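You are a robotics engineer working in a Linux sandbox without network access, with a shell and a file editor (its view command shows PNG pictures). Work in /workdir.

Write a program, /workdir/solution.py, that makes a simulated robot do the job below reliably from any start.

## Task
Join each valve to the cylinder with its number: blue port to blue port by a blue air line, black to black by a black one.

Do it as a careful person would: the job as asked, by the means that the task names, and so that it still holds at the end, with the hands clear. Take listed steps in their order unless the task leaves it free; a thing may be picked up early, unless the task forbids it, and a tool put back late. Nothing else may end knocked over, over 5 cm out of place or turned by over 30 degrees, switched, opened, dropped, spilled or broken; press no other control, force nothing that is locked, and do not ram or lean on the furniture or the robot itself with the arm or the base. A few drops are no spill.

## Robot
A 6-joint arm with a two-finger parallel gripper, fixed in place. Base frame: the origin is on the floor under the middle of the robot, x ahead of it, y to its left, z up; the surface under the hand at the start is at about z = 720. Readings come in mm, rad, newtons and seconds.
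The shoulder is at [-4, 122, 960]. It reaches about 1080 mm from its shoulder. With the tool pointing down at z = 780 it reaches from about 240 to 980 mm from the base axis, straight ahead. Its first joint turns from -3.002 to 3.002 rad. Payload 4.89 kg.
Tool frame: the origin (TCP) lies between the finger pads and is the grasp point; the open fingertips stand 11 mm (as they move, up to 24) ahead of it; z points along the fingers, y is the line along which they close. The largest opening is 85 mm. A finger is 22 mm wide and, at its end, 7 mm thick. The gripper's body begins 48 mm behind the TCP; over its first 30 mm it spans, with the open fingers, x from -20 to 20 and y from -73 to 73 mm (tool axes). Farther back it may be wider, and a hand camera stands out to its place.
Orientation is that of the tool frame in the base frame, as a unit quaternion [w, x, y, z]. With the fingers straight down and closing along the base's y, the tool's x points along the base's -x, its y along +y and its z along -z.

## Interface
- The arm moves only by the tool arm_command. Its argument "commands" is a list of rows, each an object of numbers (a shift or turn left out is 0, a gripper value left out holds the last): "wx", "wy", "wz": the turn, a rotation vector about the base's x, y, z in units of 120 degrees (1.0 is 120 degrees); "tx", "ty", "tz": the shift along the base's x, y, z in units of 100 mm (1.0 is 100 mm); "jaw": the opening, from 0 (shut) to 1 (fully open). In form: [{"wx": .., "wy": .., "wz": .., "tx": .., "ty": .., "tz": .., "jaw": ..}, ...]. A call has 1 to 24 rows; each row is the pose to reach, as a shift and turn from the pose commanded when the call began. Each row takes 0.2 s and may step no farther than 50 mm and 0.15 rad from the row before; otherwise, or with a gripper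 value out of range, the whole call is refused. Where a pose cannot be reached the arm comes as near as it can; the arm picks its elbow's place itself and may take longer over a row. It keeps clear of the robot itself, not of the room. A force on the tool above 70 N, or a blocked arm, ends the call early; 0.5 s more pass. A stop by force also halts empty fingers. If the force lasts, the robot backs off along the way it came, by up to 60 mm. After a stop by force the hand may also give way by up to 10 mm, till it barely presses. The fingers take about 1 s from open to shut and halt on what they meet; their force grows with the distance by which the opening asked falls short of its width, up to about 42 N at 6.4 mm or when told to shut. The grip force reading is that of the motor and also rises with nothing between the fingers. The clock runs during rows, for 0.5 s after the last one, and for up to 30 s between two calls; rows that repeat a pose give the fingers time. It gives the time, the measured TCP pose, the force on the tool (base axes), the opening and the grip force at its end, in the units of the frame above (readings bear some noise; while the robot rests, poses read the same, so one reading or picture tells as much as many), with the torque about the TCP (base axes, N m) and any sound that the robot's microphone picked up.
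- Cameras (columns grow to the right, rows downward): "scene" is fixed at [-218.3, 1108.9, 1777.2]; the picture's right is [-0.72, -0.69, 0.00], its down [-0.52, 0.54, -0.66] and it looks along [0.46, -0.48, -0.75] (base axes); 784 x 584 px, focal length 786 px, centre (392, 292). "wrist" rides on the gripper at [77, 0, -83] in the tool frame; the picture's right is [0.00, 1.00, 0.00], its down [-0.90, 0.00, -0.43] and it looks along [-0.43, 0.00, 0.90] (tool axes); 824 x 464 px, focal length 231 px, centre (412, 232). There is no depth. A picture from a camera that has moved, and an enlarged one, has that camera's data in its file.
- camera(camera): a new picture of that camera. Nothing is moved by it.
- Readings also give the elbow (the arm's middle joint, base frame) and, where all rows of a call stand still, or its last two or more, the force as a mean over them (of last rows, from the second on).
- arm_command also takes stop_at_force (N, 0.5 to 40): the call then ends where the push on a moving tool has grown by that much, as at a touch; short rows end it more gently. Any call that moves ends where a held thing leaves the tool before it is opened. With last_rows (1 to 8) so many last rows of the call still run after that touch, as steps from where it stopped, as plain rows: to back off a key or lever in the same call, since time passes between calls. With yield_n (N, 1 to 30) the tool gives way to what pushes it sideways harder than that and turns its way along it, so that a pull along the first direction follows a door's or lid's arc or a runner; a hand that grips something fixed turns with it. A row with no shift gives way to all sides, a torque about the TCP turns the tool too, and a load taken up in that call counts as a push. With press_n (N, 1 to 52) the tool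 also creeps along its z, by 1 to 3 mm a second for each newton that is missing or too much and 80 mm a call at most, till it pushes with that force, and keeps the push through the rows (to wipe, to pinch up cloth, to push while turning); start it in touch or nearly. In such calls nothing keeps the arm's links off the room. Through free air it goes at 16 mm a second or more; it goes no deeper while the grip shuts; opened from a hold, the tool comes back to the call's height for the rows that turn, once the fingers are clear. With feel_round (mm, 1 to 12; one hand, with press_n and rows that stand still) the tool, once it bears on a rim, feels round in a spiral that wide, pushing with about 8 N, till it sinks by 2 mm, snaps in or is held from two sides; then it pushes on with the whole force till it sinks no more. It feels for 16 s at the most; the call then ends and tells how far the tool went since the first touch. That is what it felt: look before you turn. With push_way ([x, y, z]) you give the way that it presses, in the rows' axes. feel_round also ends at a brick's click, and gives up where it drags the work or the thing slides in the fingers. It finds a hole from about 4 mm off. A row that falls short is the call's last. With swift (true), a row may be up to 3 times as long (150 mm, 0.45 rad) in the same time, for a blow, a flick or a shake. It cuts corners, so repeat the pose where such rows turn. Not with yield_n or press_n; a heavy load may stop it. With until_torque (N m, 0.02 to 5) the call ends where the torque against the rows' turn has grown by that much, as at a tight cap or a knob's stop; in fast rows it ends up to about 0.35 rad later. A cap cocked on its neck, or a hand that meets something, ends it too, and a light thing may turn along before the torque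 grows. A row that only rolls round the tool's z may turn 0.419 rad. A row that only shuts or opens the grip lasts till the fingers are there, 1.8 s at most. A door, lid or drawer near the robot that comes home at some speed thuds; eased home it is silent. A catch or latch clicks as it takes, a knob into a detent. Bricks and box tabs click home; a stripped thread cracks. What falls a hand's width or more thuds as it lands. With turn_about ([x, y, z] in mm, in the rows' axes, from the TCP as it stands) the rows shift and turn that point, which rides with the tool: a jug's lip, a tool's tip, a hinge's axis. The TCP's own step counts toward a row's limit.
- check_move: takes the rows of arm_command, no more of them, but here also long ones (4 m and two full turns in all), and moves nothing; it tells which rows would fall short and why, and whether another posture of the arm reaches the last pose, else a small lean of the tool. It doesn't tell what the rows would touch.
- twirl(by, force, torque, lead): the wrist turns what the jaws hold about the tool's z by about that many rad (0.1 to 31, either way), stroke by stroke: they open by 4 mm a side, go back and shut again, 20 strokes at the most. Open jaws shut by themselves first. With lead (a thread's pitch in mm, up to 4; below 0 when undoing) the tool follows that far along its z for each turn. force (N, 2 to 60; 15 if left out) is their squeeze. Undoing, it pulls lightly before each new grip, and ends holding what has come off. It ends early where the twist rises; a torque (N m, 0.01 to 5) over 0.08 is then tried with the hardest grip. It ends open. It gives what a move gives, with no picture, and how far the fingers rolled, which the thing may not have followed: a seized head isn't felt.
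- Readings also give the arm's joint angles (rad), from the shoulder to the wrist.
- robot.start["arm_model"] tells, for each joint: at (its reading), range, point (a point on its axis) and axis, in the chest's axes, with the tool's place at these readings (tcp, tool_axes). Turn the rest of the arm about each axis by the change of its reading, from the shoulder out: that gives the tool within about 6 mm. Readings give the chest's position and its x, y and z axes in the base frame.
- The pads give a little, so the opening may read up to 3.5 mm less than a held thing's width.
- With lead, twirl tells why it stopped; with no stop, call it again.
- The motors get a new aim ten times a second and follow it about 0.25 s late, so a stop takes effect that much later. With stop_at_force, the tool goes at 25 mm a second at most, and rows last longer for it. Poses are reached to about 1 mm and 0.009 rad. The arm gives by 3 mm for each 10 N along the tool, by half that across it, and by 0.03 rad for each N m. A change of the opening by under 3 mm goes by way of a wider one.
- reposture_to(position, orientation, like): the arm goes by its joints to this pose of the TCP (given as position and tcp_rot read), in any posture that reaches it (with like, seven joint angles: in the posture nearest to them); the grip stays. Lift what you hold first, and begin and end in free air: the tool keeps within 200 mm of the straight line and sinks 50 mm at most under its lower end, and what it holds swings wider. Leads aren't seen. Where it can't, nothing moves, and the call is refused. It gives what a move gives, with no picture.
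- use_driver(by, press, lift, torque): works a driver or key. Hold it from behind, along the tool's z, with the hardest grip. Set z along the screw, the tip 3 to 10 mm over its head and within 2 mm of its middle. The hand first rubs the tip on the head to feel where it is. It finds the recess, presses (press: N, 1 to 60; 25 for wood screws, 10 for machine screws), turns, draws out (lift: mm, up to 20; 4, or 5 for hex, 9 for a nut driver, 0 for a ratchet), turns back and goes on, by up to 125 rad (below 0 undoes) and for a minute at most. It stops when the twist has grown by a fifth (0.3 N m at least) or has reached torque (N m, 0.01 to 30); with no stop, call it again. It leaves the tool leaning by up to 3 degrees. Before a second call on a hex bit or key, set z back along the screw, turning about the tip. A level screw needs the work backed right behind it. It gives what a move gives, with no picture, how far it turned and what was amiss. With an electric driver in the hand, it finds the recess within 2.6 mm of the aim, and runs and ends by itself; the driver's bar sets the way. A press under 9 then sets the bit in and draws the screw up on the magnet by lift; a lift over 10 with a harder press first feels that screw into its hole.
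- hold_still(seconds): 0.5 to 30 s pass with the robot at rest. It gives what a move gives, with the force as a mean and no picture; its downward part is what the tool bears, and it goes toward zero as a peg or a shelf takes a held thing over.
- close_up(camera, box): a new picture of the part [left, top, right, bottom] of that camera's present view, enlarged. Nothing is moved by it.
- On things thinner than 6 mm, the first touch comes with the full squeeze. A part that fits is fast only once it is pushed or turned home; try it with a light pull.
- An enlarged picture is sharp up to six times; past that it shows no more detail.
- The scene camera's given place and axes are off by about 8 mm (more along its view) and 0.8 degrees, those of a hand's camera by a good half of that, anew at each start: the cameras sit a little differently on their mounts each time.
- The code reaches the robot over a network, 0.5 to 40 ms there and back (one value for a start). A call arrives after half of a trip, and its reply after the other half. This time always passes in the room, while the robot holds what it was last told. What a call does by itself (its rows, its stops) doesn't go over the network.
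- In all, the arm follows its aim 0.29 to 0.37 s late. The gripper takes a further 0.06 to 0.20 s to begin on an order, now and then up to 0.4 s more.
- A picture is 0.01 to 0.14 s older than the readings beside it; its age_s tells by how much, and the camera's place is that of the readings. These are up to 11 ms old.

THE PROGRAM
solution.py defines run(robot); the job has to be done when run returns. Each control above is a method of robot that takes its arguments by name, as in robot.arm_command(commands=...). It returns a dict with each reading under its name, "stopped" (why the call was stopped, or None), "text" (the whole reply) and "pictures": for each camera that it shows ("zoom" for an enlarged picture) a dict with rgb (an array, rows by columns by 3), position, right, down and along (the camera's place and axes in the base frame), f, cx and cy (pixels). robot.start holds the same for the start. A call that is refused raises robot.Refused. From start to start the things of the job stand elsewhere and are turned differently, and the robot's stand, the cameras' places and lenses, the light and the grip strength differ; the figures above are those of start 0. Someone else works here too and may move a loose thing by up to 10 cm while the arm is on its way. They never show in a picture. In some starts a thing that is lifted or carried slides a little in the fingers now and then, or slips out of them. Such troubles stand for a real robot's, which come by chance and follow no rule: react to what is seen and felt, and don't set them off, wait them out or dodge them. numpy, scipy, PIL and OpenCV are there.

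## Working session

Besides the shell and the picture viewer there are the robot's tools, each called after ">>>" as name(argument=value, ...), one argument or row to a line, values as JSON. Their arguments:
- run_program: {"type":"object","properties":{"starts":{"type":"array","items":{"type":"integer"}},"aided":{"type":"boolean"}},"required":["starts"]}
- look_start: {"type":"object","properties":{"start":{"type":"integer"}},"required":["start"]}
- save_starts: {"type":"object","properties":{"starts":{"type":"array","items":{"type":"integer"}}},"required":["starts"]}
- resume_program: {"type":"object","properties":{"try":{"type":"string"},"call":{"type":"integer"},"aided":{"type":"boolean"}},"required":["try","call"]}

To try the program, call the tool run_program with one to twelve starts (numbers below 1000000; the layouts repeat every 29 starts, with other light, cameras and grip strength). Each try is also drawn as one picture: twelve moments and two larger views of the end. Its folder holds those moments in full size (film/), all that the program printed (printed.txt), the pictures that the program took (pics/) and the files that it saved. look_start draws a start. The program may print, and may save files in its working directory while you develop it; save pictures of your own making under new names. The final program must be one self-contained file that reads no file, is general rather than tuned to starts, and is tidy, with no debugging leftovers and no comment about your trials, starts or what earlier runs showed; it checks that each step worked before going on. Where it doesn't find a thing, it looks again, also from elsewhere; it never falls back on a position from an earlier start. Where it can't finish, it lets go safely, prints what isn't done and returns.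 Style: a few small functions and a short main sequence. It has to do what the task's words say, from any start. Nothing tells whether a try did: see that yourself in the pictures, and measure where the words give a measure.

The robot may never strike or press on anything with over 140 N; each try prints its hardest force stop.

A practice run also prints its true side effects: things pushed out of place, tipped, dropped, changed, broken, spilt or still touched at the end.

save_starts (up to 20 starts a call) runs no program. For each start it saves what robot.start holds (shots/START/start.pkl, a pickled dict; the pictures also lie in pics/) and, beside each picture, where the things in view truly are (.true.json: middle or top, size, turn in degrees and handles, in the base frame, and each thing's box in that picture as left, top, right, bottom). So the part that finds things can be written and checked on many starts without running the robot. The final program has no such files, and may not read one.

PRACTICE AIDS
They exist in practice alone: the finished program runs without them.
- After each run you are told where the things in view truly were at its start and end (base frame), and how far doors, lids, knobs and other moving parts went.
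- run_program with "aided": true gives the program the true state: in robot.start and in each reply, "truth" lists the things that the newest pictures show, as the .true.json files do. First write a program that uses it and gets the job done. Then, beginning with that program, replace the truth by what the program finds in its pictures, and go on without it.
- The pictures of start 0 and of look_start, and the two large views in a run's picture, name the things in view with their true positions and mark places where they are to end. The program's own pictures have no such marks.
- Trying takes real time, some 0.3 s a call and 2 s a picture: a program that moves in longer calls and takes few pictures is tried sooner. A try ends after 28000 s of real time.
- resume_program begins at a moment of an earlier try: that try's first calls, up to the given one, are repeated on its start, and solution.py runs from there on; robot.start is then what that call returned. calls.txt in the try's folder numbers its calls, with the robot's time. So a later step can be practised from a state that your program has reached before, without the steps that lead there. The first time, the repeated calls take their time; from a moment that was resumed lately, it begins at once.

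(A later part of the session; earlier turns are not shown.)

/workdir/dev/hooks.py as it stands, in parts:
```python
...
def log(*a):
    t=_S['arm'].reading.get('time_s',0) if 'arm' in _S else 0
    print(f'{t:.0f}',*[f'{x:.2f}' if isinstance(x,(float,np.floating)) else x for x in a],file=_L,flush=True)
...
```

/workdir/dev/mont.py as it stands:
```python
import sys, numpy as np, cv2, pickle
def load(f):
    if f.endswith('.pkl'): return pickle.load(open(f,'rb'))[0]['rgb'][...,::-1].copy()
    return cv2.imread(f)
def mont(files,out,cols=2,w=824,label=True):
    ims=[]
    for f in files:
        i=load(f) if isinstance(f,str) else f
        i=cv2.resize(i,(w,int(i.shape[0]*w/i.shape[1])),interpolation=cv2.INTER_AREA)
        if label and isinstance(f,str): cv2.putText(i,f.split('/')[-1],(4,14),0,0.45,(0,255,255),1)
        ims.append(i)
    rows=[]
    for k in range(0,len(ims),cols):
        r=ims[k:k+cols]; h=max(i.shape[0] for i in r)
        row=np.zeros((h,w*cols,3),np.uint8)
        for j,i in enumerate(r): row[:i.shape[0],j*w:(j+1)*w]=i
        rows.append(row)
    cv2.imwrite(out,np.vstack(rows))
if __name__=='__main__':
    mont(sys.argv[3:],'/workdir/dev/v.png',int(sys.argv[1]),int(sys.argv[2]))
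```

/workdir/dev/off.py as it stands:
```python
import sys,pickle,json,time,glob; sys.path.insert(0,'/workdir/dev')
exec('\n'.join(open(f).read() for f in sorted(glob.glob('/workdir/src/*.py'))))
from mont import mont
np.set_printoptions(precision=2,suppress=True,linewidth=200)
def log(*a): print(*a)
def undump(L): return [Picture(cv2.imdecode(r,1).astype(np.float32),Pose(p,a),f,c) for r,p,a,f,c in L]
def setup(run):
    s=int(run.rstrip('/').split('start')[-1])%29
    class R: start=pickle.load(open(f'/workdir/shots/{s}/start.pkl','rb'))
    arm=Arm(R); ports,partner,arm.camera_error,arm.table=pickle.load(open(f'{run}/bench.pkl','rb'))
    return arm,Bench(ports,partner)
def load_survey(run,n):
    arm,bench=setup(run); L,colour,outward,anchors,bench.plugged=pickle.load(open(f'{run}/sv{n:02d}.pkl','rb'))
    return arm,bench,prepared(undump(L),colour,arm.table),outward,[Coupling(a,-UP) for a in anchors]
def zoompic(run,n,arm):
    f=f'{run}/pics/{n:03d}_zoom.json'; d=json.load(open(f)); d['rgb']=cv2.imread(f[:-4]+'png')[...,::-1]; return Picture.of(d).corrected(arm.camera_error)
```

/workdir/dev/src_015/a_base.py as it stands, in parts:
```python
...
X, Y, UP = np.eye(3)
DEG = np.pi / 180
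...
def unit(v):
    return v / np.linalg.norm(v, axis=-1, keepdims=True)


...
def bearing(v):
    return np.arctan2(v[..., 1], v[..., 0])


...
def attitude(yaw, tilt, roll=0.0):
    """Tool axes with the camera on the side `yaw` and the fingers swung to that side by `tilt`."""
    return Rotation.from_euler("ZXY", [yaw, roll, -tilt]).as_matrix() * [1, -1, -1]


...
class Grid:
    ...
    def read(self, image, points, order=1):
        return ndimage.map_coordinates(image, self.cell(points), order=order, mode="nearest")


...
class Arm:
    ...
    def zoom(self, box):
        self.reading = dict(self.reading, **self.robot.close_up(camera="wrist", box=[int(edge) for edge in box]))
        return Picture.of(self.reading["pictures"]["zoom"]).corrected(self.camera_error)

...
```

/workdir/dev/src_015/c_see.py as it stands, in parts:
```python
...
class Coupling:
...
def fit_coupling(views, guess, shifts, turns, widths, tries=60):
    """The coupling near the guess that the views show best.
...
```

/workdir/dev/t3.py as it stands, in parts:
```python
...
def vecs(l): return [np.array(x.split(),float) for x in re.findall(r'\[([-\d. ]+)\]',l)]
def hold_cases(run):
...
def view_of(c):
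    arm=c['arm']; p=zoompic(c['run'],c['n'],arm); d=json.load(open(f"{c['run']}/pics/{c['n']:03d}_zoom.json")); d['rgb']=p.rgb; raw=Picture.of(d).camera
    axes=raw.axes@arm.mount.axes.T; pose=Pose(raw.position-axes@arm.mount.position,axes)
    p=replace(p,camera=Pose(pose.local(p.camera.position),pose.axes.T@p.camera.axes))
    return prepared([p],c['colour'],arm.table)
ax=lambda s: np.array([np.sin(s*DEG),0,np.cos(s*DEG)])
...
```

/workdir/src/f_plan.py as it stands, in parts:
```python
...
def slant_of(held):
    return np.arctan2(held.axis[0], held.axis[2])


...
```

```bash
cd /workdir; for s in 7 15 9; do echo == $s; grep -vE "^[0-9]+ (hold|hover|grip|take|first|rest|scene|survey|second|caged)" runs/021_start$s/log.txt | cut -c1-130 | sed 's/it sank and bears again, or is h//; s/"time_s.*//' ; done
```

```text
== 7
45 web 0 5 0 {}
102 approach 0.03 0.00 0.00
102 plug (0, 1, 3) -90 [0. 0.]
129 pressed [ 0.4 -1.1 -3.6] snap   [-0.7 -0.4 10. ] 
179 approach 0.07 0.00 0.00
179 plug (1, 1, 2) 90 [0. 0.]
197 pressed [0.  0.  0.2] snap   [-0.9 -0.1  7.6] 
229 web 1 5 1183 {'113': 4}
271 approach 0.73 0.00 0.00
271 plug (0, 1, 2) -20 [0. 0.]
296 pressed [ 0.4 -0.2 -1.3] snap   [-0.6 -0.9  9. ] 
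346 approach 0.09 0.00 0.00
346 plug (1, 1, 0) 90 [0. 0.]
362 pressed [-0.1  0.2  1. ] snap   [-0.8  0.2  7.7] 
394 web 2 5 2206 {'113': 3}
441 approach 0.76 0.00 0.00
441 plug (0, 1, 1) -20 [0. 0.]
466 pressed [0.3 0.1 0.1] snap   [-0.4 -0.7  7.8] 
521 approach 3.90 10.30 0.80
521 plug (1, 1, 3) -60 [9.9 9.9]
544 pressed [-0.1 -0.4 -1.2] snap   [-0.7 -0.7  7.5] 
571 web 3 5 4359 {}
619 approach 0.73 0.00 0.00
619 plug (0, 1, 0) -20 [0. 0.]
645 pressed [ 0.8 -0.2 -0.7] snap   [-0.8 -0.3  9.6] 
699 approach 3.40 0.20 0.20
699 plug (1, 1, 1) 100 [  3.6 -13.5]
718 pressed [0.1 0.5 0.5] snap   [-0.7 -0.3  6.7] 
750 web 4 5 6301 {}
750 target 0 (1, 0, 3) [ 90.2 -60.4   4.9] [ 6.9 -9.7  1.9]
766 pinch True 3.20 [ 0.  -0.   0.1] [ 0.1 -0.7  0.6]
771 stopped stopped in row 14: the force on the tool changed by as much as was asked; the commanded po [-1.3 -1.7 -1.3] [558.8 627
771 moved False [ -0.4   0.7 115.9] 3.20 [-1.3 -1.7 -1.3]
794 web 5 5 6001 {}
794 now 33.20
794 target 1 (1, 0, 0) [-85.7 -55.2  23.8] [-16.6   6.4  20.8]
813 pinch True 3.40 [ 0.2 -0.   0.2] [-0.4 -0.1  0.2]
816 stopped stopped in row 7: the force on the tool changed by as much as was asked; the commanded pos [2.2 1.6 0.2] [661.  481.9 
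816 moved False [-0.8 26.4 24.2] 3.40 [2.2 1.6 0.2]
843 web 6 5 5815 {'100': 5}
843 now 11.29
843 target 2 (1, 0, 0) [-98.9 -65.7  22. ] [ 0.2  4.6 19. ]
859 pinch True 0.10 [-0.3 -0.1  0.6] [-0.4 -0.1  0.7]
867 moved True [-120.1   39.5   70.1] 0.10 [0.3 0.  0.5]
891 web 7 5 5676 {}
891 now 13.66
891 target 3 (1, 0, 0) [-91.  -49.   15.3] [-17.2  -1.7  12.3]
906 pinch True 3.50 [0.2 0.3 0.7] [-0.7  0.4  0.4]
910 stopped stopped in row 10: the force on the tool changed by as much as was asked; the commanded po [ 0.4  0.3 -2. ] [678.6 492
910 moved False [-0.8  0.2 77.7] 3.50 [ 0.4  0.3 -2. ]
936 web 8 5 5889 {}
936 now 17.88
936 target 4 (1, 0, 1) [-49.5 -56.   23.7] [  6.6 -15.4  20.6]
952 pinch True 2.90 [0.1 0.1 0.4] [ 0.   0.7 -0.3]
955 stopped stopped in row 7: the force on the tool changed by as much as was asked; the commanded pos [ 1.6  1.4 -0.8] [637.4 511
955 moved False [ 0.7 23.6 24.3] 2.90 [ 1.6  1.4 -0.8]
981 web 9 5 6189 {}
981 now 2.32
981 target 5 (1, 0, 1) [-49.2 -55.4  20.1] [  5.9 -15.6  17. ]
997 pinch True 3.40 [-0.4  0.4  0.6] [-0.1 -0.5  0.1]
1000 stopped stopped in row 7: the force on the tool changed by as much as was asked; the commanded pos [ 0.8  0.2 -0.9] [654.  52
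1000 moved False [ 0.3 -0.6 45. ] 3.40 [ 0.8  0.2 -0.9]
1026 web 10 5 6085 {'101': 1}
1026 now 6.11
== 15
44 web 0 5 0 {}
110 approach 0.03 0.00 0.00
110 plug (0, 1, 3) -110 [0. 0.]
134 pressed [-0.8  0.3  1.4] snap   [-1.2 -0.5  7. ] 
189 approach 0.07 0.00 0.00
189 plug (1, 1, 2) 90 [0. 0.]
204 stopped stopped in row 4: the force on the tool passed its limit at 70 N (the readings are from af [-0.3  0.8  0.8] [463.5 570
208 TROUBLE the coupling does not go into its port
287 approach 0.22 0.00 0.00
287 plug (1, 1, 2) 90 [0. 0.]
313 pressed [ 4.1 -2.6  0.6] None   [ 0.1 -1.1  7.8] 
318 approach 2.11 4.00 1.30
318 plug (1, 1, 2) 150 [31.8 31.8]
339 pressed [-4.6 -0.5  2. ] None   [ 0.4 -0.2  7.4] 
343 approach 2.99 4.40 1.30
343 plug (1, 1, 2) 150 [-31.8 -31.8]
365 pressed [-2.2 -0.5  5. ] None   [0.4 0.4 8. ] 
369 TROUBLE the coupling does not go into its port
390 stopped stopped in row 6: the force on the tool changed by as much as was asked; the commanded pos [-0.7 -0.8  2.6] [478.1 269
421 approach 0.00 0.00 0.00
470 approach 0.04 0.00 0.00
470 plug (0, 1, 3) -80 [0. 0.]
495 pressed [-0.3 -0.6  0.5] snap   [-0.2 -0.4  5.9] 
546 approach 2.89 0.00 0.00
546 plug (1, 1, 2) 30 [0. 0.]
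570 pressed [-0.  -0.7  0.5] snap   [-0.4  0.1  7.5] 
600 web 1 5 1063 {}
648 approach 2.50 5.70 0.60
648 plug (0, 1, 2) -30 [ 7.2 27. ]
673 pressed [0.  0.2 1. ] snap   [-0.4 -0.6  6.8] 
724 approach 0.02 0.00 0.00
724 plug (1, 1, 0) 100 [0. 0.]
740 pressed [ 0.6 -1.1  0.5] snap   [-0.8 -0.4  7.4] 
772 web 2 5 2402 {}
788 stopped stopped in row 7: the force on the tool changed by as much as was asked; the commanded pos [-0.5 -1.   1. ] [433.9 315
820 approach 1.37 0.20 0.20
820 plug (0, 1, 1) -10 [-3.6 13.5]
846 pressed [-0.1  0.1  1.2] snap   [-0.  -0.1  7.1] 
902 approach 0.67 0.00 0.00
902 plug (1, 1, 3) 140 [0. 0.]
923 pressed [ 0.1 -0.1  0.5] snap   [-1.5  0.4  7.3] 
954 web 3 5 3917 {}
999 approach 0.74 0.00 0.00
999 plug (0, 1, 0) -20 [0. 0.]
1024 pressed [0.4 0.1 0.8] snap   [-0.9 -0.4  7.1] 
1076 approach 0.87 0.00 0.00
1076 plug (1, 1, 1) 140 [0. 0.]
1097 pressed [0.4 0.2 0.4] snap   [-0.5  0.1  7.1] 
1128 web 4 5 5570 {}
1128 target 0 (1, 0, 2) [ 24. -60.   7.] [ 5.5 -8.7  3.8]
1144 stopped stopped in row 20: the force on the tool changed by as much as was asked; the commanded po [0.  0.1 2.6] [428.  547.3
1146 pinch False 0.00 [ 0.8 -0.4  1.6] [-0.5 -0.3  3.1]
1151 moved True [ -0.3  -0.1 129. ] 0.00 [-0.2 -0.4  0.8]
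1172 web 5 5 5851 {}
1172 now 9.43
1172 target 1 (1, 0, 2) [ 41. -55.  14.] [-10.1  -0.2  10.8]
1187 pinch True 2.50 [0.4 0.1 0.4] [-0.3  0.4  0.1]
1190 stopped stopped in row 7: the force on the tool changed by as much as was asked; the commanded pos [ 2.5  2.  -0.2] [396.5 53
1190 moved False [-0.5 23.5 24.8] 2.50 [ 2.5  2.  -0.2]
1217 web 6 5 5792 {}
1217 now 10.30
1217 target 2 (1, 0, 2) [ 35.8 -46.7  18.3] [-12.3  -9.8  15.2]
1232 pinch True 2.90 [ 0.1  0.  -0.2] [-0.2 -0.7 -0.5]
1235 stopped stopped in row 8: the force on the tool changed by as much as was asked; the commanded pos [ 0.7  0.9 -1.9] [411.6 54
1235 moved False [-0.2 -1.1 55.3] 2.90 [ 0.7  0.9 -1.9]
1262 web 7 5 5865 {}
1262 now 8.65
1262 target 3 (1, 0, 2) [ 24.4 -50.4  16.3] [ -1.6 -15.2  13.2]
1280 pinch True 3.90 [0.2 0.1 0.4] [-0.4 -0.3  0.5]
1284 stopped stopped in row 11: the force on the tool changed by as much as was asked; the commanded po [ 1.4  0.5 -1.5] [422.1 54
1284 moved False [-0.8 -0.5 90.5] 3.90 [ 1.4  0.5 -1.5]
1306 web 8 5 5815 {'101': 2}
1306 now 16.39
1306 target 4 (1, 0, 1) [-29.6 -55.6  14. ] [-7.9 -1.6 10.9]
1320 pinch True 1.60 [ 0.1  0.1 -0.2] [ 0.  -0.4 -0.4]
1326 moved True [  0.   65.2 -14.9] 1.60 [-0.6  0.   0.7]
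1355 web 9 5 6056 {}
1355 now 14.22
1355 target 5 (1, 0, 1) [-28.5 -41.   16.2] [-19.  -11.2  13. ]
1370 pinch True 2.20 [-0.1 -0.1 -0.1] [-0.6 -0.1 -0.5]
1376 stopped stopped in row 17: the force on the tool changed by as much as was asked; the commanded po [-2.3  1.2 -1. ] [488.1 42
1376 moved False [-76.2  24.7  66.8] 2.20 [-2.3  1.2 -1. ]
1380 stopped stopped in row 5: the force on the tool changed by as much as was asked; the commanded pos [-0.9  3.  -1.7] [487.6 42
1382 stopped stopped in row 2: the force on the tool changed by as much as was asked; the commanded pos [-2.1  3.8 -2.6] [486.6 42
1409 web 10 5 6008 {}
1409 now 13.78
== 9
46 web 0 5 0 {}
108 approach 0.03 0.00 0.00
108 plug (0, 1, 3) -90 [0. 0.]
132 pressed [0.3 0.  0.6] snap   [-0.1 -0.   6.5] 
187 approach 0.07 0.00 0.00
187 plug (1, 1, 2) 90 [0. 0.]
208 pressed [-2.1  2.6  4.4] None   [-0.4 -0.9  7.8] 
212 approach 2.29 4.00 1.30
212 plug (1, 1, 2) 130 [ 43.5 -11.7]
232 pressed [ 4.9 -2.1  2.7] None   [ 0.1 -0.5  7.6] 
236 approach 3.38 4.40 1.30
236 plug (1, 1, 2) 130 [-43.5  11.7]
256 pressed [ 5.7 -1.8  2.6] None   [ 0.1 -0.4  8. ] 
260 TROUBLE the coupling does not go into its port
341 approach 0.02 0.00 0.00
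341 plug (1, 1, 2) 110 [0. 0.]
362 pressed [-2.4  1.5  0.7] snap   [-0.3 -0.8  7.4] 
393 web 1 5 960 {}
416 stopped stopped in row 6: the held thing left the tool; the commanded pose is now the measured one [ 0.1 -0.4  0.2] [456.5 255
416 TROUBLE the coupling slipped out of the fingers
481 approach 0.87 0.00 0.00
481 plug (0, 1, 2) -30 [0. 0.]
505 pressed [ 0.2 -0.   0.8] snap   [ 0.1 -0.5  7.2] 
558 approach 0.03 0.00 0.00
558 plug (1, 1, 0) 60 [0. 0.]
575 pressed [ 0.3 -0.8  1.1] snap   [ 0.5 -1.   7.4] 
605 web 2 5 2008 {}
654 approach 0.73 0.00 0.00
654 plug (0, 1, 1) -20 [0. 0.]
683 pressed [0.2 0.6 0.8] snap   [-0.6 -0.6  7.2] 
736 approach 1.65 0.60 0.30
736 plug (1, 1, 3) -60 [13.5  3.6]
760 pressed [ 1.1 -0.   0.5] snap   [-0.1  0.8  6.8] 
786 web 3 5 3621 {'111': 32}
832 approach 0.72 0.00 0.00
832 plug (0, 1, 0) -20 [0. 0.]
857 pressed [ 0.1 -0.   0.7] snap   [ 0.7 -0.1  6.4] 
911 approach 9.91 19.10 5.10
911 plug (1, 1, 1) 110 [-11.7 -43.5]
936 pressed [-3.8  2.1  0.4] snap   [-0.6 -0.6  7.5] 
967 web 4 5 6988 {}
967 target 0 (1, 0, 3) [ 88.  -64.5   6.3] [11.5 -8.2  3.2]
983 pinch True 2.40 [-0.1 -0.1  0.2] [-1.6  1.4  0.7]
989 stopped stopped in row 14: the force on the tool changed by as much as was asked; the commanded po [-1.3 -0.5 -1.1] [418.8 631
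989 moved False [  0.2   1.1 110.4] 2.40 [-1.3 -0.5 -1.1]
1012 web 5 5 7207 {}
1012 now 32.60
1012 target 1 (1, 0, 1) [-39.9 -77.5  19.6] [14.9  6.6 16.7]
1030 pinch True 3.20 [-0.6  0.3  0.9] [-0.   0.7 -0.4]
1034 stopped stopped in row 10: the force on the tool changed by as much as was asked; the commanded po [2.8 1.8 0. ] [490.6 518.9
1034 moved False [-0.7 43.6 23.6] 3.20 [2.8 1.8 0. ]
1040 stopped stopped in row 3: the force on the tool changed by as much as was asked; the commanded pos [-0.8  2.3 -0.8] [488.9 52
1065 web 6 5 6872 {'101': 35, '103': 11}
1065 now 11.05
1065 target 2 (1, 0, 1) [-34.  -62.    3.5] [-0.2 -0.2  0.6]
1081 stopped stopped in row 20: the force on the tool changed by as much as was asked; the commanded po [-1.6 -0.7  2.5] [505.4 54
1082 pinch False 0.00 [-0.2  0.3  2.1] [-0.8  2.   4.1]
1091 moved True [-121.6   40.4   69.7] 0.00 [ 0.5 -0.2  0.3]
1115 web 7 5 6687 {'101': 4, '103': 13}
1115 now 14.22
1115 target 3 (1, 0, 3) [ 97.6 -67.9  16.1] [ 7.1  0.9 13. ]
1132 pinch True 2.60 [ 0.2  0.1 -0.1] [0.6 0.3 0.4]
1137 stopped stopped in row 12: the force on the tool changed by as much as was asked; the commanded po [-0.2 -2.1 -1.7] [418.  63
1137 moved False [-1.1  0.4 97.5] 2.60 [-0.2 -2.1 -1.7]
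1140 stopped stopped in row 3: the force on the tool changed by as much as was asked; the commanded pos [ 0.1 -1.5 -2.7] [417.6 63
1141 stopped stopped in row 2: the force on the tool changed by as much as was asked; the commanded pos [-2.6 -2.6 -3.4] [416.9 63
1143 stopped stopped in row 5: the force on the tool changed by as much as was asked; the commanded pos [ 0.1  0.2 -0.1] [431.3 64
1164 web 8 5 6567 {'101': 7}
1164 now 28.51
1164 target 4 (1, 0, 1) [-38. -60.   2.] [ 1.2 -4.4 -0.9]
1182 pinch True 3.20 [0.9 2.4 6.1] [0.3 0.6 3.4]
1186 stopped stopped in row 7: the force on the tool changed by as much as was asked; the commanded pos [1.4 2.5 0.3] [491.6 522. 
1186 moved False [-0.8 23.4 22.5] 3.20 [1.4 2.5 0.3]
1211 web 9 5 6666 {'101': 24}
1211 now 6.00
1211 target 5 (1, 0, 1) [-39.8 -61.2   7.7] [ 3.4 -4.8  4.8]
1229 pinch True 2.90 [-0.   0.2  1.5] [1.4 0.4 0.1]
1232 stopped stopped in row 6: the force on the tool changed by as much as was asked; the commanded pos [ 1.7  0.  -1.2] [511.  53
1232 moved False [-0.4  0.2 39.1] 2.90 [ 1.7  0.  -1.2]
1257 web 10 5 6861 {'101': 9}
1257 now 10.54
```

```bash
cd /workdir; awk '$1>=140 && $1<=370' runs/021_start15/log.txt | cut -c1-150| sed 's/"time_s.*//'; echo;  awk '$1>=160 && $1<=365' runs/021_start9/log.txt | cut -c1-130| sed 's/"time_s.*//'; cat dev/at.py; awk '$2>=186 && $2<=210' runs/021_start15/calls.txt
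```

```text
145 scene 1
156 survey 1 6s black (0.49,0.50 0.74/0.50 b2.0) (0.51,0.51 0.79/0.59 b0.0) (0.46,0.47 0.74/0.50 b0.0) (0.47,- 0.72/0.00 b0.0)
156 second [ 109.6 -217.1] 287.15 True
156 take 40 -15 24.00 True 5.20
171 hover 0.71 1.09
176 grip 13.20 [ 0.  -0.1  0.4]
189 approach 0.07 0.00 0.00
189 plug (1, 1, 2) 90 [0. 0.]
197 hold 0.45 [1.9 0.1 0.8] 39.23 -0.04 [-4.7  0.1 21.7] [ 0.1  0.2 -1. ]
202 hold 0.46 [ 3.9 -0.5 -1.2] 69.92 0.34 [-0.8 -0.4 20.5] [ 0.3 -0.1 -0.2]
204 stopped stopped in row 4: the force on the tool passed its limit at 70 N (the readings are from af [-0.3  0.8  0.8] [463.5 570.5 810.1]
208 scene 2
208 TROUBLE the coupling does not go into its port
226 hold 0.40 [1.9 0.  3. ] 59.57 -0.32 [-4.7  0.  23.9] [-0.7  0.2 -0.2]
255 survey 2 7s black (0.48,0.49 0.78/0.58 b0.0) (0.43,0.44 0.76/0.49 b2.0) (0.49,0.48 0.61/0.41 b1.0) (0.43,- 0.64/0.00 b0.0)
255 second [ 105.8 -219.7] 289.11 True
255 take 40 0 24.00 True 1.00
270 hover 0.62 2.23
275 grip 13.50 [ 0.1 -0.   0. ]
287 approach 0.22 0.00 0.00
287 plug (1, 1, 2) 90 [0. 0.]
295 hold 0.46 [-4.  -0.4  5.6] 38.22 -0.55 [-10.3  -0.4  26.7] [-0.1 -0.7 -0.3]
300 hold 0.37 [-0.1 -0.1  1.1] 42.66 -0.00 [-10.4  -0.6  27.7] [-0.1  0.4 -0.2]
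313 pressed [ 4.1 -2.6  0.6] None  it sank and bears again, or is h [ 0.1 -1.1  7.8] 
318 approach 2.11 4.00 1.30
318 plug (1, 1, 2) 150 [31.8 31.8]
321 hold 0.48 [ 0.2  0.5 -1. ] 41.73 -0.36 [-10.2  -0.   26.8] [-0.7  0.  -0.3]
328 hold 0.43 [ 1.1 -0.3 -1.3] 42.39 -0.48 [-9.1 -0.3 25.5] [-0.3  0.2 -0.2]
339 pressed [-4.6 -0.5  2. ] None  it sank and bears again, or is h [ 0.4 -0.2  7.4] 
343 approach 2.99 4.40 1.30
343 plug (1, 1, 2) 150 [-31.8 -31.8]
347 hold 0.44 [-0.9  0.2  0.5] 41.12 -0.47 [-10.   -0.1  26. ] [ 0.   0.4 -0.1]
354 hold 0.39 [ 0.5  0.1 -0.3] 46.49 -1.10 [-9.5  0.1 25.7] [-0.5  0.4 -0.1]
365 pressed [-2.2 -0.5  5. ] None  it sank and bears again, or is h [0.4 0.4 8. ] 
369 scene 3
369 TROUBLE the coupling does not go into its port

170 hover 0.70 0.75
175 grip 13.40 [ 0.1 -0.  -0.2]
187 approach 0.07 0.00 0.00
187 plug (1, 1, 2) 90 [0. 0.]
194 hold 0.42 [-2.5  0.2  4. ] 40.29 -0.35 [-9.3  0.2 22.9] [ 0.5  0.7 -0.6]
200 hold 0.39 [-0.8 -0.1  1.5] 44.84 -0.18 [-10.1   0.   24.4] [-0.   0.  -0.2]
208 pressed [-2.1  2.6  4.4] None  it sank and bears again, or is h [-0.4 -0.9  7.8] 
212 approach 2.29 4.00 1.30
212 plug (1, 1, 2) 130 [ 43.5 -11.7]
216 hold 0.43 [ 0.5  0.2 -0.6] 44.18 -0.60 [-9.6  0.2 23.8] [ 0.5  0.4 -0.1]
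223 hold 0.44 [-1.8  0.3  1.7] 42.75 -0.76 [-11.4   0.5  25.5] [ 0.2  0.  -0.6]
232 pressed [ 4.9 -2.1  2.7] None  it sank and bears again, or is h [ 0.1 -0.5  7.6] 
236 approach 3.38 4.40 1.30
236 plug (1, 1, 2) 130 [-43.5  11.7]
240 hold 0.43 [ 1.1  0.  -1.1] 44.11 -0.98 [-10.3   0.6  24.4] [-0.3  0.2 -0.5]
247 hold 0.45 [-0.6 -0.   0.8] 42.79 -0.96 [-10.9   0.5  25.2] [ 0.1 -0.1 -0.2]
256 pressed [ 5.7 -1.8  2.6] None  it sank and bears again, or is h [ 0.1 -0.4  8. ] 
260 scene 2
260 TROUBLE the coupling does not go into its port
277 hold 0.36 [-1.7  0.2  2.6] 40.19 -0.32 [-8.5  0.2 21.6] [-0.4 -0.3 -0.1]
308 survey 2 7s black (0.41,0.41 0.70/0.50 b0.0) (0.41,0.43 0.66/0.44 b0.3) (0.42,0.43 0.78/0.57 b2.7) (0.41,- 0.65/0.00 b0.0)
308 second [  52.5 -215.4] 281.52 True
308 take 40 0 24.00 True 0.38
324 hover 0.71 0.53
329 grip 13.20 [ 0.1 -0.   0. ]
341 approach 0.02 0.00 0.00
341 plug (1, 1, 2) 110 [0. 0.]
348 hold 0.48 [-3.1  0.2  4. ] 39.93 -0.03 [-9.3  0.2 25.6] [-0.3  0.1  0.7]
354 hold 0.46 [ 0.4  0.2 -0.6] 40.36 -0.17 [-8.9  0.4 25. ] [ 0.1 -0.4 -0.1]
362 pressed [-2.4  1.5  0.7] snap  it sank and bears again, or is h [-0.3 -0.8  7.4] 
import sys,glob,json,re
run=sys.argv[1]
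fs=sorted(glob.glob(run+'/pics/*zoom.json'))
calls=[l.split() for l in open(run+'/calls.txt') if re.match(r'\d+ ',l)]
ts=[float(c[1]) for c in calls if c[3]=='close_up']
assert len(ts)==len(fs),(len(ts),len(fs))
for t in sys.argv[2:]:
    if '-' in t:
        a,b=map(float,t.split('-')); print(*[f[:-4]+'png' for f,x in zip(fs,ts) if a<=x<=b])
    else: print(min(zip(fs,ts),key=lambda p:abs(p[1]-float(t)))[0][:-4]+'png')
79 186.1 s arm_command
80 189.0 s arm_command
81 196.6 s arm_command
82 196.6 s close_up
83 202.1 s arm_command
84 202.1 s close_up
85 203.9 s arm_command
86 204.8 s arm_command
87 207.7 s arm_command
88 207.8 s close_up
```

```bash
cd /workdir; python3 dev/mont.py 3 600 $(python3 dev/at.py runs/021_start15 196.6 202.1 295 300) $(python3 dev/at.py runs/021_start9 194 200 216 223 354)
```

```text
(no output)
```

View /workdir/dev/v.png

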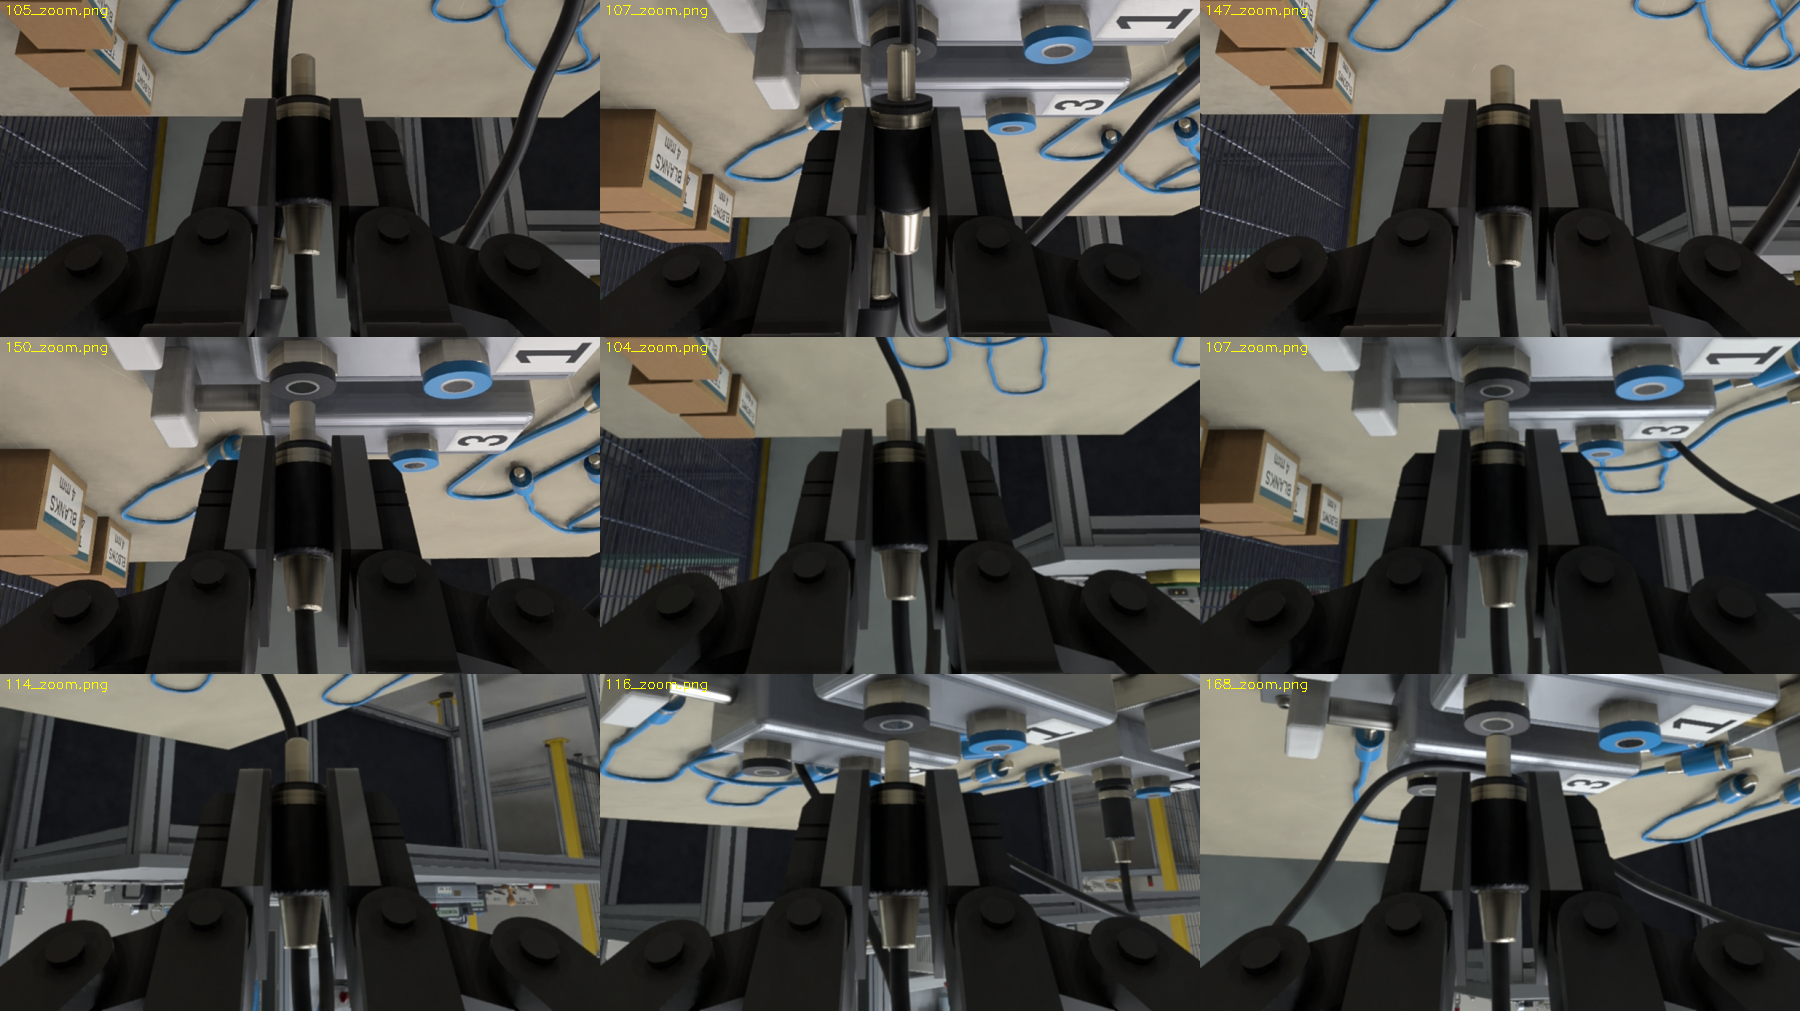

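```bash
cd /workdir; cat dev/t4.py; cat dev/holds.py | head -30; ls runs/021_start9 | tr '\n' ' '; cat runs/021_start9/pics/104_zoom.json | head -c 600
```

```text
exec(open('/workdir/dev/t3.py').read().split("if __name__")[0])
def variant(V,held,final,rounds,share,tries=60):
    guess=held; closing=Y
    def fit(start):
        square = np.cross(start.axis, closing)
        return fit_coupling(V, start, [3 * start.axis, 2 * square, 0.5 * closing], [0.12 * square, 0.02 * closing], np.geomspace(1.2, final, rounds),tries)
    f=refit(fit,V,guess,closing)
    if share:
        turn=np.linalg.norm(f.axis-guess.axis); w=share*np.exp(-(turn/0.2)**2)
        a=unit(f.axis+w*(guess.axis-f.axis)); sq=np.cross(a,Y)
        f=fit_coupling(V,Coupling(f.centre,a),[a,1.5*sq,.3*Y],[],np.geomspace(.6,final,6))
    return f
cases=[c for run in ('014_start10','014_start17','014_start21','014_start25') for c in hold_cases('/workdir/runs/'+run) if c['slant']==32]
Vs=[view_of(c) for c in cases]
for name,args in dict(A=(.3,10,0),B=(.15,12,0),B2=(.15,12,0,150),C=(.15,12,.6),D=(.1,12,.6),E=(.2,12,.6)).items():
    t=time.time(); R=[]
    for c,V in zip(cases,Vs):
        p=Coupling(c['prior'],ax(32)); f=variant(V,p,*args); d=f.centre-p.centre
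        R.append([slant_of(f)/DEG-32,d@p.axis,d@np.cross(Y,p.axis),d[1],f.axis[1]/DEG,f.clarity, (f.at(24.)-p.at(24.))@np.cross(Y,p.axis)])
    R=np.array(R); print(name,len(R),f'{(time.time()-t)/len(R):.2f}s','median',np.median(R,0),'mad',1.48*np.median(np.abs(R-np.median(R,0)),0),'|slant|>4:',(np.abs(R[:,0])>4).sum(),'mincl',np.sort(R[:,5])[:4])
exec(open('/workdir/dev/off.py').read())
import re
np.set_printoptions(precision=1,suppress=True,linewidth=200,formatter={'float':lambda x:f'{x:5.1f}'})
def vecs(l): return [np.array(x.split(),float) for x in re.findall(r'\[([-\d. ]+)\]',l)]
for run in sys.argv[1:]:
    arm,bench=setup(run); print(run,arm.camera_error*[1,1,1,57,57,57]); H=[]; 
    for l in open(run+'/log.txt'):
        w=l.split()
        if w[1]=='take': sl=float(w[2])
        if w[1]=='grip': H=[]; prior=None; op=w[2]
        if w[1]=='hold':
            v=vecs(l); s=float(l.split(']')[1].split()[0])
            if prior is None: prior=v[1]-v[0]
            H.append((float(w[2]),v[1],s))
        if w[1]=='plug': key=l[l.index('('):l.index(')')+1]; lean=float(l.split(')')[1].split()[0])*DEG+bearing(bench.across)
        if w[1]=='pressed':
            v=vecs(l); c,h,s=H[-1]; A=attitude(lean,-s*DEG); true=h-v[0]@A
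            print(w[0].rjust(4),key,op,'snap' if 'snap' in l else 'FAIL',f'F{v[1][2]:5.1f} slant {sl:.0f}',*[f'{x[2]:.1f}' for x in H[-2:]],f'cl {c:.2f}','vis-prior',*[(x[1]-prior)[[0,2]] for x in H[-2:]],'true-prior',(true-prior), 'gapz',v[0][2])
bench.pkl calls.txt film film.png log.txt pics printed.txt sc01.jpg sc02.jpg sc03.jpg sc04.jpg sc05.jpg sc06.jpg sc07.jpg sc08.jpg sc09.jpg solution.py sv00.jpg sv00.pkl sv01.jpg sv01.pkl sv02.jpg sv02.pkl sv03.jpg sv03.pkl sv04.jpg sv04.pkl sv05.jpg sv05.pkl sv06.jpg sv06.pkl web00.pkl web00.png web01.pkl web01.png web02.pkl web02.png web03.pkl web03.png web04.pkl web04.png web05.pkl web05.png web06.pkl web06.png web07.pkl web07.png web08.pkl web08.png web09.pkl web09.png web10.pkl web10.png {"position": [577.8, 526.1, 929.4], "right": [-0.7066, -0.7076, 0.0039], "down": [-0.2909, 0.2955, 0.91], "along": [-0.6451, 0.6418, -0.4147], "f": 725.3, "cx": 408.9, "cy": 35.4, "age_s": 0.021}
```

```bash
cd /workdir; cat dev/t3.py | head -40; python3 dev/holds.py runs/021_start7 runs/021_start15 runs/021_start9 | cut -c1-170
```

```text
exec(open('/workdir/dev/off.py').read())
import re
def vecs(l): return [np.array(x.split(),float) for x in re.findall(r'\[([-\d. ]+)\]',l)]
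def hold_cases(run):
    arm,bench=setup(run); fs=sorted(glob.glob(run+'/pics/*zoom.json'))
    ts=np.array([float(l.split()[1]) for l in open(run+'/calls.txt') if 'close_up' in l and re.match(r'\d+ ',l)])
    out=[]; pend=[]
    for l in open(run+'/log.txt'):
        w=l.split()
        if w[1]=='survey': colour=w[4]
        if w[1]=='take': sl=float(w[2])
        if w[1]=='grip': prior=None; pend=[]
        if w[1]=='hold':
            v=vecs(l)
            if prior is None: prior=v[1]-v[0]
            n=int(fs[np.abs(ts-float(w[0])).argmin()].split('/')[-1][:3]); pend.append(dict(run=run,t=int(w[0]),n=n,colour=colour,prior=prior,slant=sl,vis=v[1],vs=float(l.split(']')[1].split()[0]),arm=arm))
        if w[1]=='plug': key=eval(l[l.index('('):l.index(')')+1])
        if w[1]=='pressed':
            for p in pend: p.update(key=key,ok='snap' in l)
            out+=pend; pend=[]
    return out
def view_of(c):
    arm=c['arm']; p=zoompic(c['run'],c['n'],arm); d=json.load(open(f"{c['run']}/pics/{c['n']:03d}_zoom.json")); d['rgb']=p.rgb; raw=Picture.of(d).camera
    axes=raw.axes@arm.mount.axes.T; pose=Pose(raw.position-axes@arm.mount.position,axes)
    p=replace(p,camera=Pose(pose.local(p.camera.position),pose.axes.T@p.camera.axes))
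    return prepared([p],c['colour'],arm.table)
ax=lambda s: np.array([np.sin(s*DEG),0,np.cos(s*DEG)])
if __name__=='__main__':
  np.set_printoptions(precision=0,formatter={'float':lambda x:f'{x:4.0f}'})
  for run in ('014_start10','014_start25'):
    for c in hold_cases('/workdir/runs/'+run):
      if c['slant']>50 or not(c['t']<480 or 700<c['t']<900): continue
      V=view_of(c); row=[]
      for wd in (0.3,0.15):
        sc=[]
        for s in c['slant']+np.arange(-9,10,3):
            a=ax(s); f=fit_coupling(V,Coupling(c['vis'],a),[1*a,1.5*np.cross(a,Y),.3*Y],[.01*Y],np.geomspace(.6,wd,7)); sc.append(f.clarity)
        row.append(1000*(np.array(sc)-max(sc)))
      print(run[-2:],c['t'],c['key'],c['ok'],c['slant'],c['vs'],*row)
runs/021_start7 [  1.0   3.9  12.0  -0.0  -0.3  -0.2]
 129 (0, 1, 3) 13.80 snap F 10.0 slant 32 31.9 35.0 cl 0.51 vis-prior [ -0.3   0.7] [ -0.3   1.8] true-prior [ -1.5   0.1  -1.8] gapz -3.6
 197 (1, 1, 2) 13.10 snap F  7.6 slant 40 40.5 38.9 cl 0.41 vis-prior [  0.2   0.2] [ -0.2   0.4] true-prior [ -0.1  -0.0   0.6] gapz 0.2
 296 (0, 1, 2) 13.70 snap F  9.0 slant 40 41.0 40.8 cl 0.50 vis-prior [ -0.3   0.5] [ -0.1   0.4] true-prior [ -0.7  -0.4  -0.8] gapz -1.3
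 362 (1, 1, 0) 13.40 snap F  7.7 slant 40 39.7 38.9 cl 0.42 vis-prior [ -0.1   0.4] [ -0.1   0.4] true-prior [  0.7  -0.1   1.0] gapz 1.0
 466 (0, 1, 1) 13.50 snap F  7.8 slant 32 34.3 32.2 cl 0.44 vis-prior [ -0.6   1.7] [ -0.3   0.9] true-prior [  0.0  -0.5   0.8] gapz 0.1
 544 (1, 1, 3) 13.50 snap F  7.5 slant 32 31.3 33.2 cl 0.50 vis-prior [ -0.6  -0.2] [ -0.3   0.8] true-prior [ -1.0  -0.2  -0.2] gapz -1.2
 645 (0, 1, 0) 13.80 snap F  9.6 slant 40 43.1 43.4 cl 0.49 vis-prior [  0.1   0.9] [ -0.1   0.9] true-prior [ -0.1  -0.4  -0.0] gapz -0.7
 718 (1, 1, 1) 13.20 snap F  6.7 slant 32 31.8 32.6 cl 0.49 vis-prior [  0.1  -0.5] [ -0.3  -0.1] true-prior [  0.1   0.5   0.2] gapz 0.5
runs/021_start15 [ -0.1  -0.4  -9.9   0.5   0.2   0.1]
 134 (0, 1, 3) 13.70 snap F  7.0 slant 32 34.3 34.4 cl 0.53 vis-prior [ -0.1  -0.4] [  0.2  -0.7] true-prior [  0.5   0.5   0.8] gapz 1.4
 313 (1, 1, 2) 13.50 FAIL F  7.8 slant 40 38.2 42.7 cl 0.37 vis-prior [ -4.0   5.6] [ -4.1   6.6] true-prior [ -7.2   0.5  10.3] gapz 0.6
 339 (1, 1, 2) 13.50 FAIL F  7.4 slant 40 41.7 42.4 cl 0.43 vis-prior [ -3.9   5.7] [ -2.8   4.4] true-prior [  1.9   0.4   2.8] gapz 2.0
 365 (1, 1, 2) 13.50 FAIL F  8.0 slant 40 41.1 46.5 cl 0.39 vis-prior [ -3.7   4.9] [ -3.2   4.6] true-prior [  2.0   0.2   6.4] gapz 5.0
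 495 (0, 1, 3) 13.60 snap F  5.9 slant 40 31.1 33.3 cl 0.51 vis-prior [ -0.8  -1.0] [ -1.2   0.7] true-prior [ -0.8   0.4   1.1] gapz 0.5
 570 (1, 1, 2) 13.40 snap F  7.5 slant 48 47.5 46.7 cl 0.51 vis-prior [ -0.4   0.5] [ -0.0   0.5] true-prior [ -0.1   0.4   1.3] gapz 0.5
 673 (0, 1, 2) 13.40 snap F  6.8 slant 32 33.0 33.6 cl 0.49 vis-prior [ -0.8   0.7] [ -0.9   0.9] true-prior [ -0.3   0.0   1.7] gapz 1.0
 740 (1, 1, 0) 13.60 snap F  7.4 slant 40 40.1 41.4 cl 0.48 vis-prior [ -1.6   3.3] [  0.4   0.6] true-prior [ -0.1  -0.4   1.7] gapz 0.5
 846 (0, 1, 1) 13.70 snap F  7.1 slant 40 43.6 43.9 cl 0.56 vis-prior [  1.4  -2.1] [  1.3  -1.8] true-prior [  2.1  -0.0  -0.9] gapz 1.2
 923 (1, 1, 3) 13.70 snap F  7.3 slant 32 32.3 32.2 cl 0.55 vis-prior [  0.1   1.1] [  0.5   0.9] true-prior [  0.7  -0.4   1.4] gapz 0.5
1024 (0, 1, 0) 13.50 snap F  7.1 slant 32 34.1 35.7 cl 0.50 vis-prior [ -1.1   1.1] [ -1.1   1.1] true-prior [ -0.3  -0.1   1.5] gapz 0.8
1097 (1, 1, 1) 13.60 snap F  7.1 slant 32 30.8 32.5 cl 0.49 vis-prior [  0.2  -0.6] [  0.2   0.8] true-prior [  0.1  -0.2   1.4] gapz 0.4
runs/021_start9 [ -1.1  -1.0   4.5  -0.4   0.4   0.2]
 132 (0, 1, 3) 13.40 snap F  6.5 slant 32 31.6 34.9 cl 0.49 vis-prior [ -0.8   1.3] [ -1.0   1.7] true-prior [ -0.5  -0.3   2.1] gapz 0.6
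 208 (1, 1, 2) 13.40 FAIL F  7.8 slant 40 40.3 44.8 cl 0.39 vis-prior [ -2.5   4.0] [ -3.3   5.5] true-prior [  2.2   0.4   6.3] gapz 4.4
 232 (1, 1, 2) 13.40 FAIL F  7.6 slant 40 44.2 42.8 cl 0.44 vis-prior [ -2.8   4.9] [ -4.6   6.6] true-prior [ -6.5  -1.2  12.0] gapz 2.7
 256 (1, 1, 2) 13.40 FAIL F  8.0 slant 40 44.1 42.8 cl 0.45 vis-prior [ -3.5   5.5] [ -4.1   6.3] true-prior [ -6.6  -0.8  12.2] gapz 2.6
 362 (1, 1, 2) 13.20 snap F  7.4 slant 40 39.9 40.4 cl 0.46 vis-prior [ -3.1   4.0] [ -2.7   3.4] true-prior [ -0.1   0.7   2.1] gapz 0.7
 505 (0, 1, 2) 13.10 snap F  7.2 slant 32 33.5 32.5 cl 0.49 vis-prior [ -0.8   2.6] [ -0.4   1.5] true-prior [  0.2  -0.4   2.1] gapz 0.8
 575 (1, 1, 0) 13.50 snap F  7.4 slant 32 31.6 32.5 cl 0.41 vis-prior [ -0.2   0.1] [  0.3  -0.3] true-prior [  0.2   0.1   1.1] gapz 1.1
 683 (0, 1, 1) 13.60 snap F  7.2 slant 40 40.4 40.8 cl 0.43 vis-prior [ -0.7   0.8] [ -0.6   1.2] true-prior [  0.3  -0.9   1.5] gapz 0.8
 760 (1, 1, 3) 13.60 snap F  6.8 slant 32 33.0 34.7 cl 0.44 vis-prior [ -1.2   1.5] [ -1.3   2.1] true-prior [ -0.1  -0.2   1.9] gapz 0.5
 857 (0, 1, 0) 13.70 snap F  6.4 slant 32 32.8 33.5 cl 0.47 vis-prior [ -1.4   1.1] [ -1.0   1.1] true-prior [ -0.5  -0.2   1.6] gapz 0.7
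 936 (1, 1, 1) 13.40 snap F  7.5 slant 40 41.5 40.0 cl 0.46 vis-prior [ -0.2   0.1] [ -3.2   4.1] true-prior [  0.4   0.6   1.6] gapz 0.4
```

```bash
cd /workdir; cat > dev/t11.py <<'E'
exec(open('/workdir/dev/t3.py').read().split("if __name__")[0])
def truth_cases(run):
    arm,bench=setup(run); fs=sorted(glob.glob(run+'/pics/*zoom.json'))
    ts=np.array([float(l.split()[1]) for l in open(run+'/calls.txt') if 'close_up' in l and re.match(r'\d+ ',l)])
    out=[]; pend=[]
    for l in open(run+'/log.txt'):
        w=l.split()
        if w[1]=='survey': colour=w[4]
        if w[1]=='take': sl=float(w[2]); direct=w[5]=='True'; first=True
        if w[1]=='approach' and not pend and prior is None and False: pass
        if w[1]=='grip': prior=None; pend=[]; sl=sl if first and direct else None; first=False
        if w[1]=='hold':
            v=vecs(l)
            if prior is None: prior=v[1]-v[0]
            n=int(fs[np.abs(ts-float(w[0])).argmin()].split('/')[-1][:3]); pend.append(dict(run=run,t=int(w[0]),n=n,colour=colour,prior=prior,slant=sl,vis=v[1],vs=float(l.split(']')[1].split()[0]),arm=arm,cl=float(w[2])))
        if w[1]=='plug': lean=float(l.split(')')[1].split()[0])*DEG+bearing(bench.across)
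        if w[1]=='pressed' and 'snap' in l.split('"')[0]:
            v=vecs(l); c=pend[-1]; true=c['vis']-(v[0]-0.8*UP)@attitude(lean,-c['vs']*DEG)
            if sl: out+=[dict(p,true=true,ts=c['vs']) for p in pend[-2:]]
            pend=[]
    return out
RUNS=sorted(glob.glob('/workdir/runs/01[45]_*')+glob.glob('/workdir/runs/021_*'))
if __name__=='__main__':
    np.set_printoptions(precision=1)
    for run in RUNS:
        C=truth_cases(run)[1::2]; R=np.array([[(c['true']-c['prior'])@np.cross(Y,ax(c['slant'])),(c['true']-c['prior'])@ax(c['slant']),c['vs']-c['slant']] for c in C])
        print(run[-11:],len(C),'lat',R[:,0].mean().round(1),R[:,0].std().round(1),'odd:',[(c['t'],*r.round(1).tolist()) for c,r in zip(C,R) if abs(r[0]+.5)>1.7 or abs(r[1])>2 or abs(r[2])>7])
E
python3 dev/t11.py
```

```text
014_start10 16 lat 0.1 0.6 odd: [(289, -0.4, -2.7, 4.7), (393, 1.3, -1.9, -7.4), (640, 1.0, -2.2, 0.5), (1031, -0.2, -2.7, -0.6)]
014_start17 14 lat -0.7 0.6 odd: [(496, -1.0, -2.8, -0.5)]
014_start21 15 lat -0.6 0.5 odd: [(803, -0.4, -1.4, 8.1), (941, -1.0, -4.7, 0.0), (1093, 0.6, 4.5, 0.5)]
014_start25 15 lat -0.1 0.6 odd: [(98, -0.9, -2.9, 3.8), (171, 0.5, -2.7, -2.6), (312, -0.2, 0.9, 7.5), (385, 0.3, -2.3, 1.7)]
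015_start15 16 lat -0.5 0.6 odd: [(542, -0.7, 2.3, 6.0), (833, -0.0, -2.6, -1.2), (1756, 0.3, 4.1, 0.4)]
015_start22 14 lat -0.8 0.5 odd: [(366, -1.7, 2.0, 5.2)]
/015_start7 16 lat -0.2 0.7 odd: [(315, 0.3, -3.1, -1.6), (391, 0.3, 1.0, 14.7), (719, -0.2, -2.0, 6.3), (1308, -0.3, -3.2, 1.0), (1549, -0.3, -3.3, -0.1), (1789, -0.1, -2.9, 2.9)]
/015_start9 16 lat -1.2 1.0 odd: [(435, -2.7, 0.5, 0.4), (564, -4.2, 0.7, 13.0), (987, -0.9, 1.0, 7.1)]
021_start15 8 lat -0.4 1.1 odd: [(839, 2.2, -0.1, 3.9)]
/021_start7 8 lat -0.3 0.2 odd: [(121, -0.4, -3.1, 3.0)]
/021_start9 8 lat -1.1 0.4 odd: []
```

```bash
cd /workdir; cat > dev/t12.py <<'E'
exec(open('/workdir/dev/t11.py').read().split("if __name__")[0])
def variant(V,g,lat,share,turn0=0.12):
    sq=np.cross(g.axis,Y)
    fit=lambda s: fit_coupling(V,s,[3*s.axis,0.5*Y]+([lat*sq] if lat else []),[turn0*np.cross(s.axis,Y),.02*Y],np.geomspace(1.2,.2,10))
    rough=fit_coupling(V,g,[6*g.axis],[.4*sq],[1.4],tries=1000)
    f=max(fit(g),fit(rough),key=lambda c:c.clarity); cl=f.clarity
    if share:
        t=f.axis-g.axis; a=unit(f.axis-share*np.exp(-(t@t)/.04)*t)
        f=fit_coupling(V,Coupling(f.centre,a),[a,.3*Y],[],np.geomspace(.6,.2,4))
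    return f,cl
cases=[c for r in RUNS for c in truth_cases(r)]
extra=[dict(c,true=c['prior'],ts=40) for r,T in (('021_start15',(295,300,321,328,347,354)),('021_start9',(194,200,216,223,240,247))) for c in hold_cases('/workdir/runs/'+r) if c['t'] in T]
cases+=extra; Vs=[view_of(c) for c in cases]; res={}
np.set_printoptions(precision=2)
for name,args in dict(free=(2,0),l0=(0,0),l0s=(0,.6),l3=(.3,0),l3s=(.3,.6)).items():
    t=time.time(); R=[]
    for c,V in zip(cases,Vs):
        p=Coupling(c['prior'],ax(c['slant'])); f,cl=variant(V,p,*args); d=f.centre-c['true']
        R.append([slant_of(f)/DEG-c['slant'],d@p.axis,d@np.cross(Y,p.axis),d[1],cl])
    R=res[name]=np.array(R); print(name,len(R),f'{(time.time()-t)/len(R):.2f}s','median',np.median(R,0),'mad',1.48*np.median(np.abs(R-np.median(R,0)),0),'slant>5:',(np.abs(R[:,0])>5).sum(),'lat>2',(np.abs(R[:,2])>2).sum(),'ax>2.5',(np.abs(R[:,1])>2.5).sum())
for i,c in enumerate(cases):
    if res['free'][i,4]-res['l0'][i,4]>.06 or abs(res['l0'][i,0])>7 or abs(res['free'][i,2])>3: print(c['run'][-7:],c['t'],c['colour'],c['slant'],res['free'][i],res['l0'][i])
E
python3 dev/t12.py
```

```text
Traceback (most recent call last):
  File "/workdir/dev/t12.py", line 1, in <module>
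    exec(open('/workdir/dev/t11.py').read().split("if __name__")[0])
    ~~~~^^^^^^^^^^^^^^^^^^^^^^^^^^^^^^^^^^^^^^^^^^^^^^^^^^^^^^^^^^^^
  File "<string>", line 1
    exec(open('/workdir/dev/t3.py').read().split("
                                                 ^
SyntaxError: unterminated string literal (detected at line 1)
```

```bash
cd /workdir; sed -i '1s/split("if __name__")/split("\\nif __name__")/' dev/t12.py; python3 dev/t12.py
```

```text
bash:  5491 Killed                     python3 dev/t12.py
```

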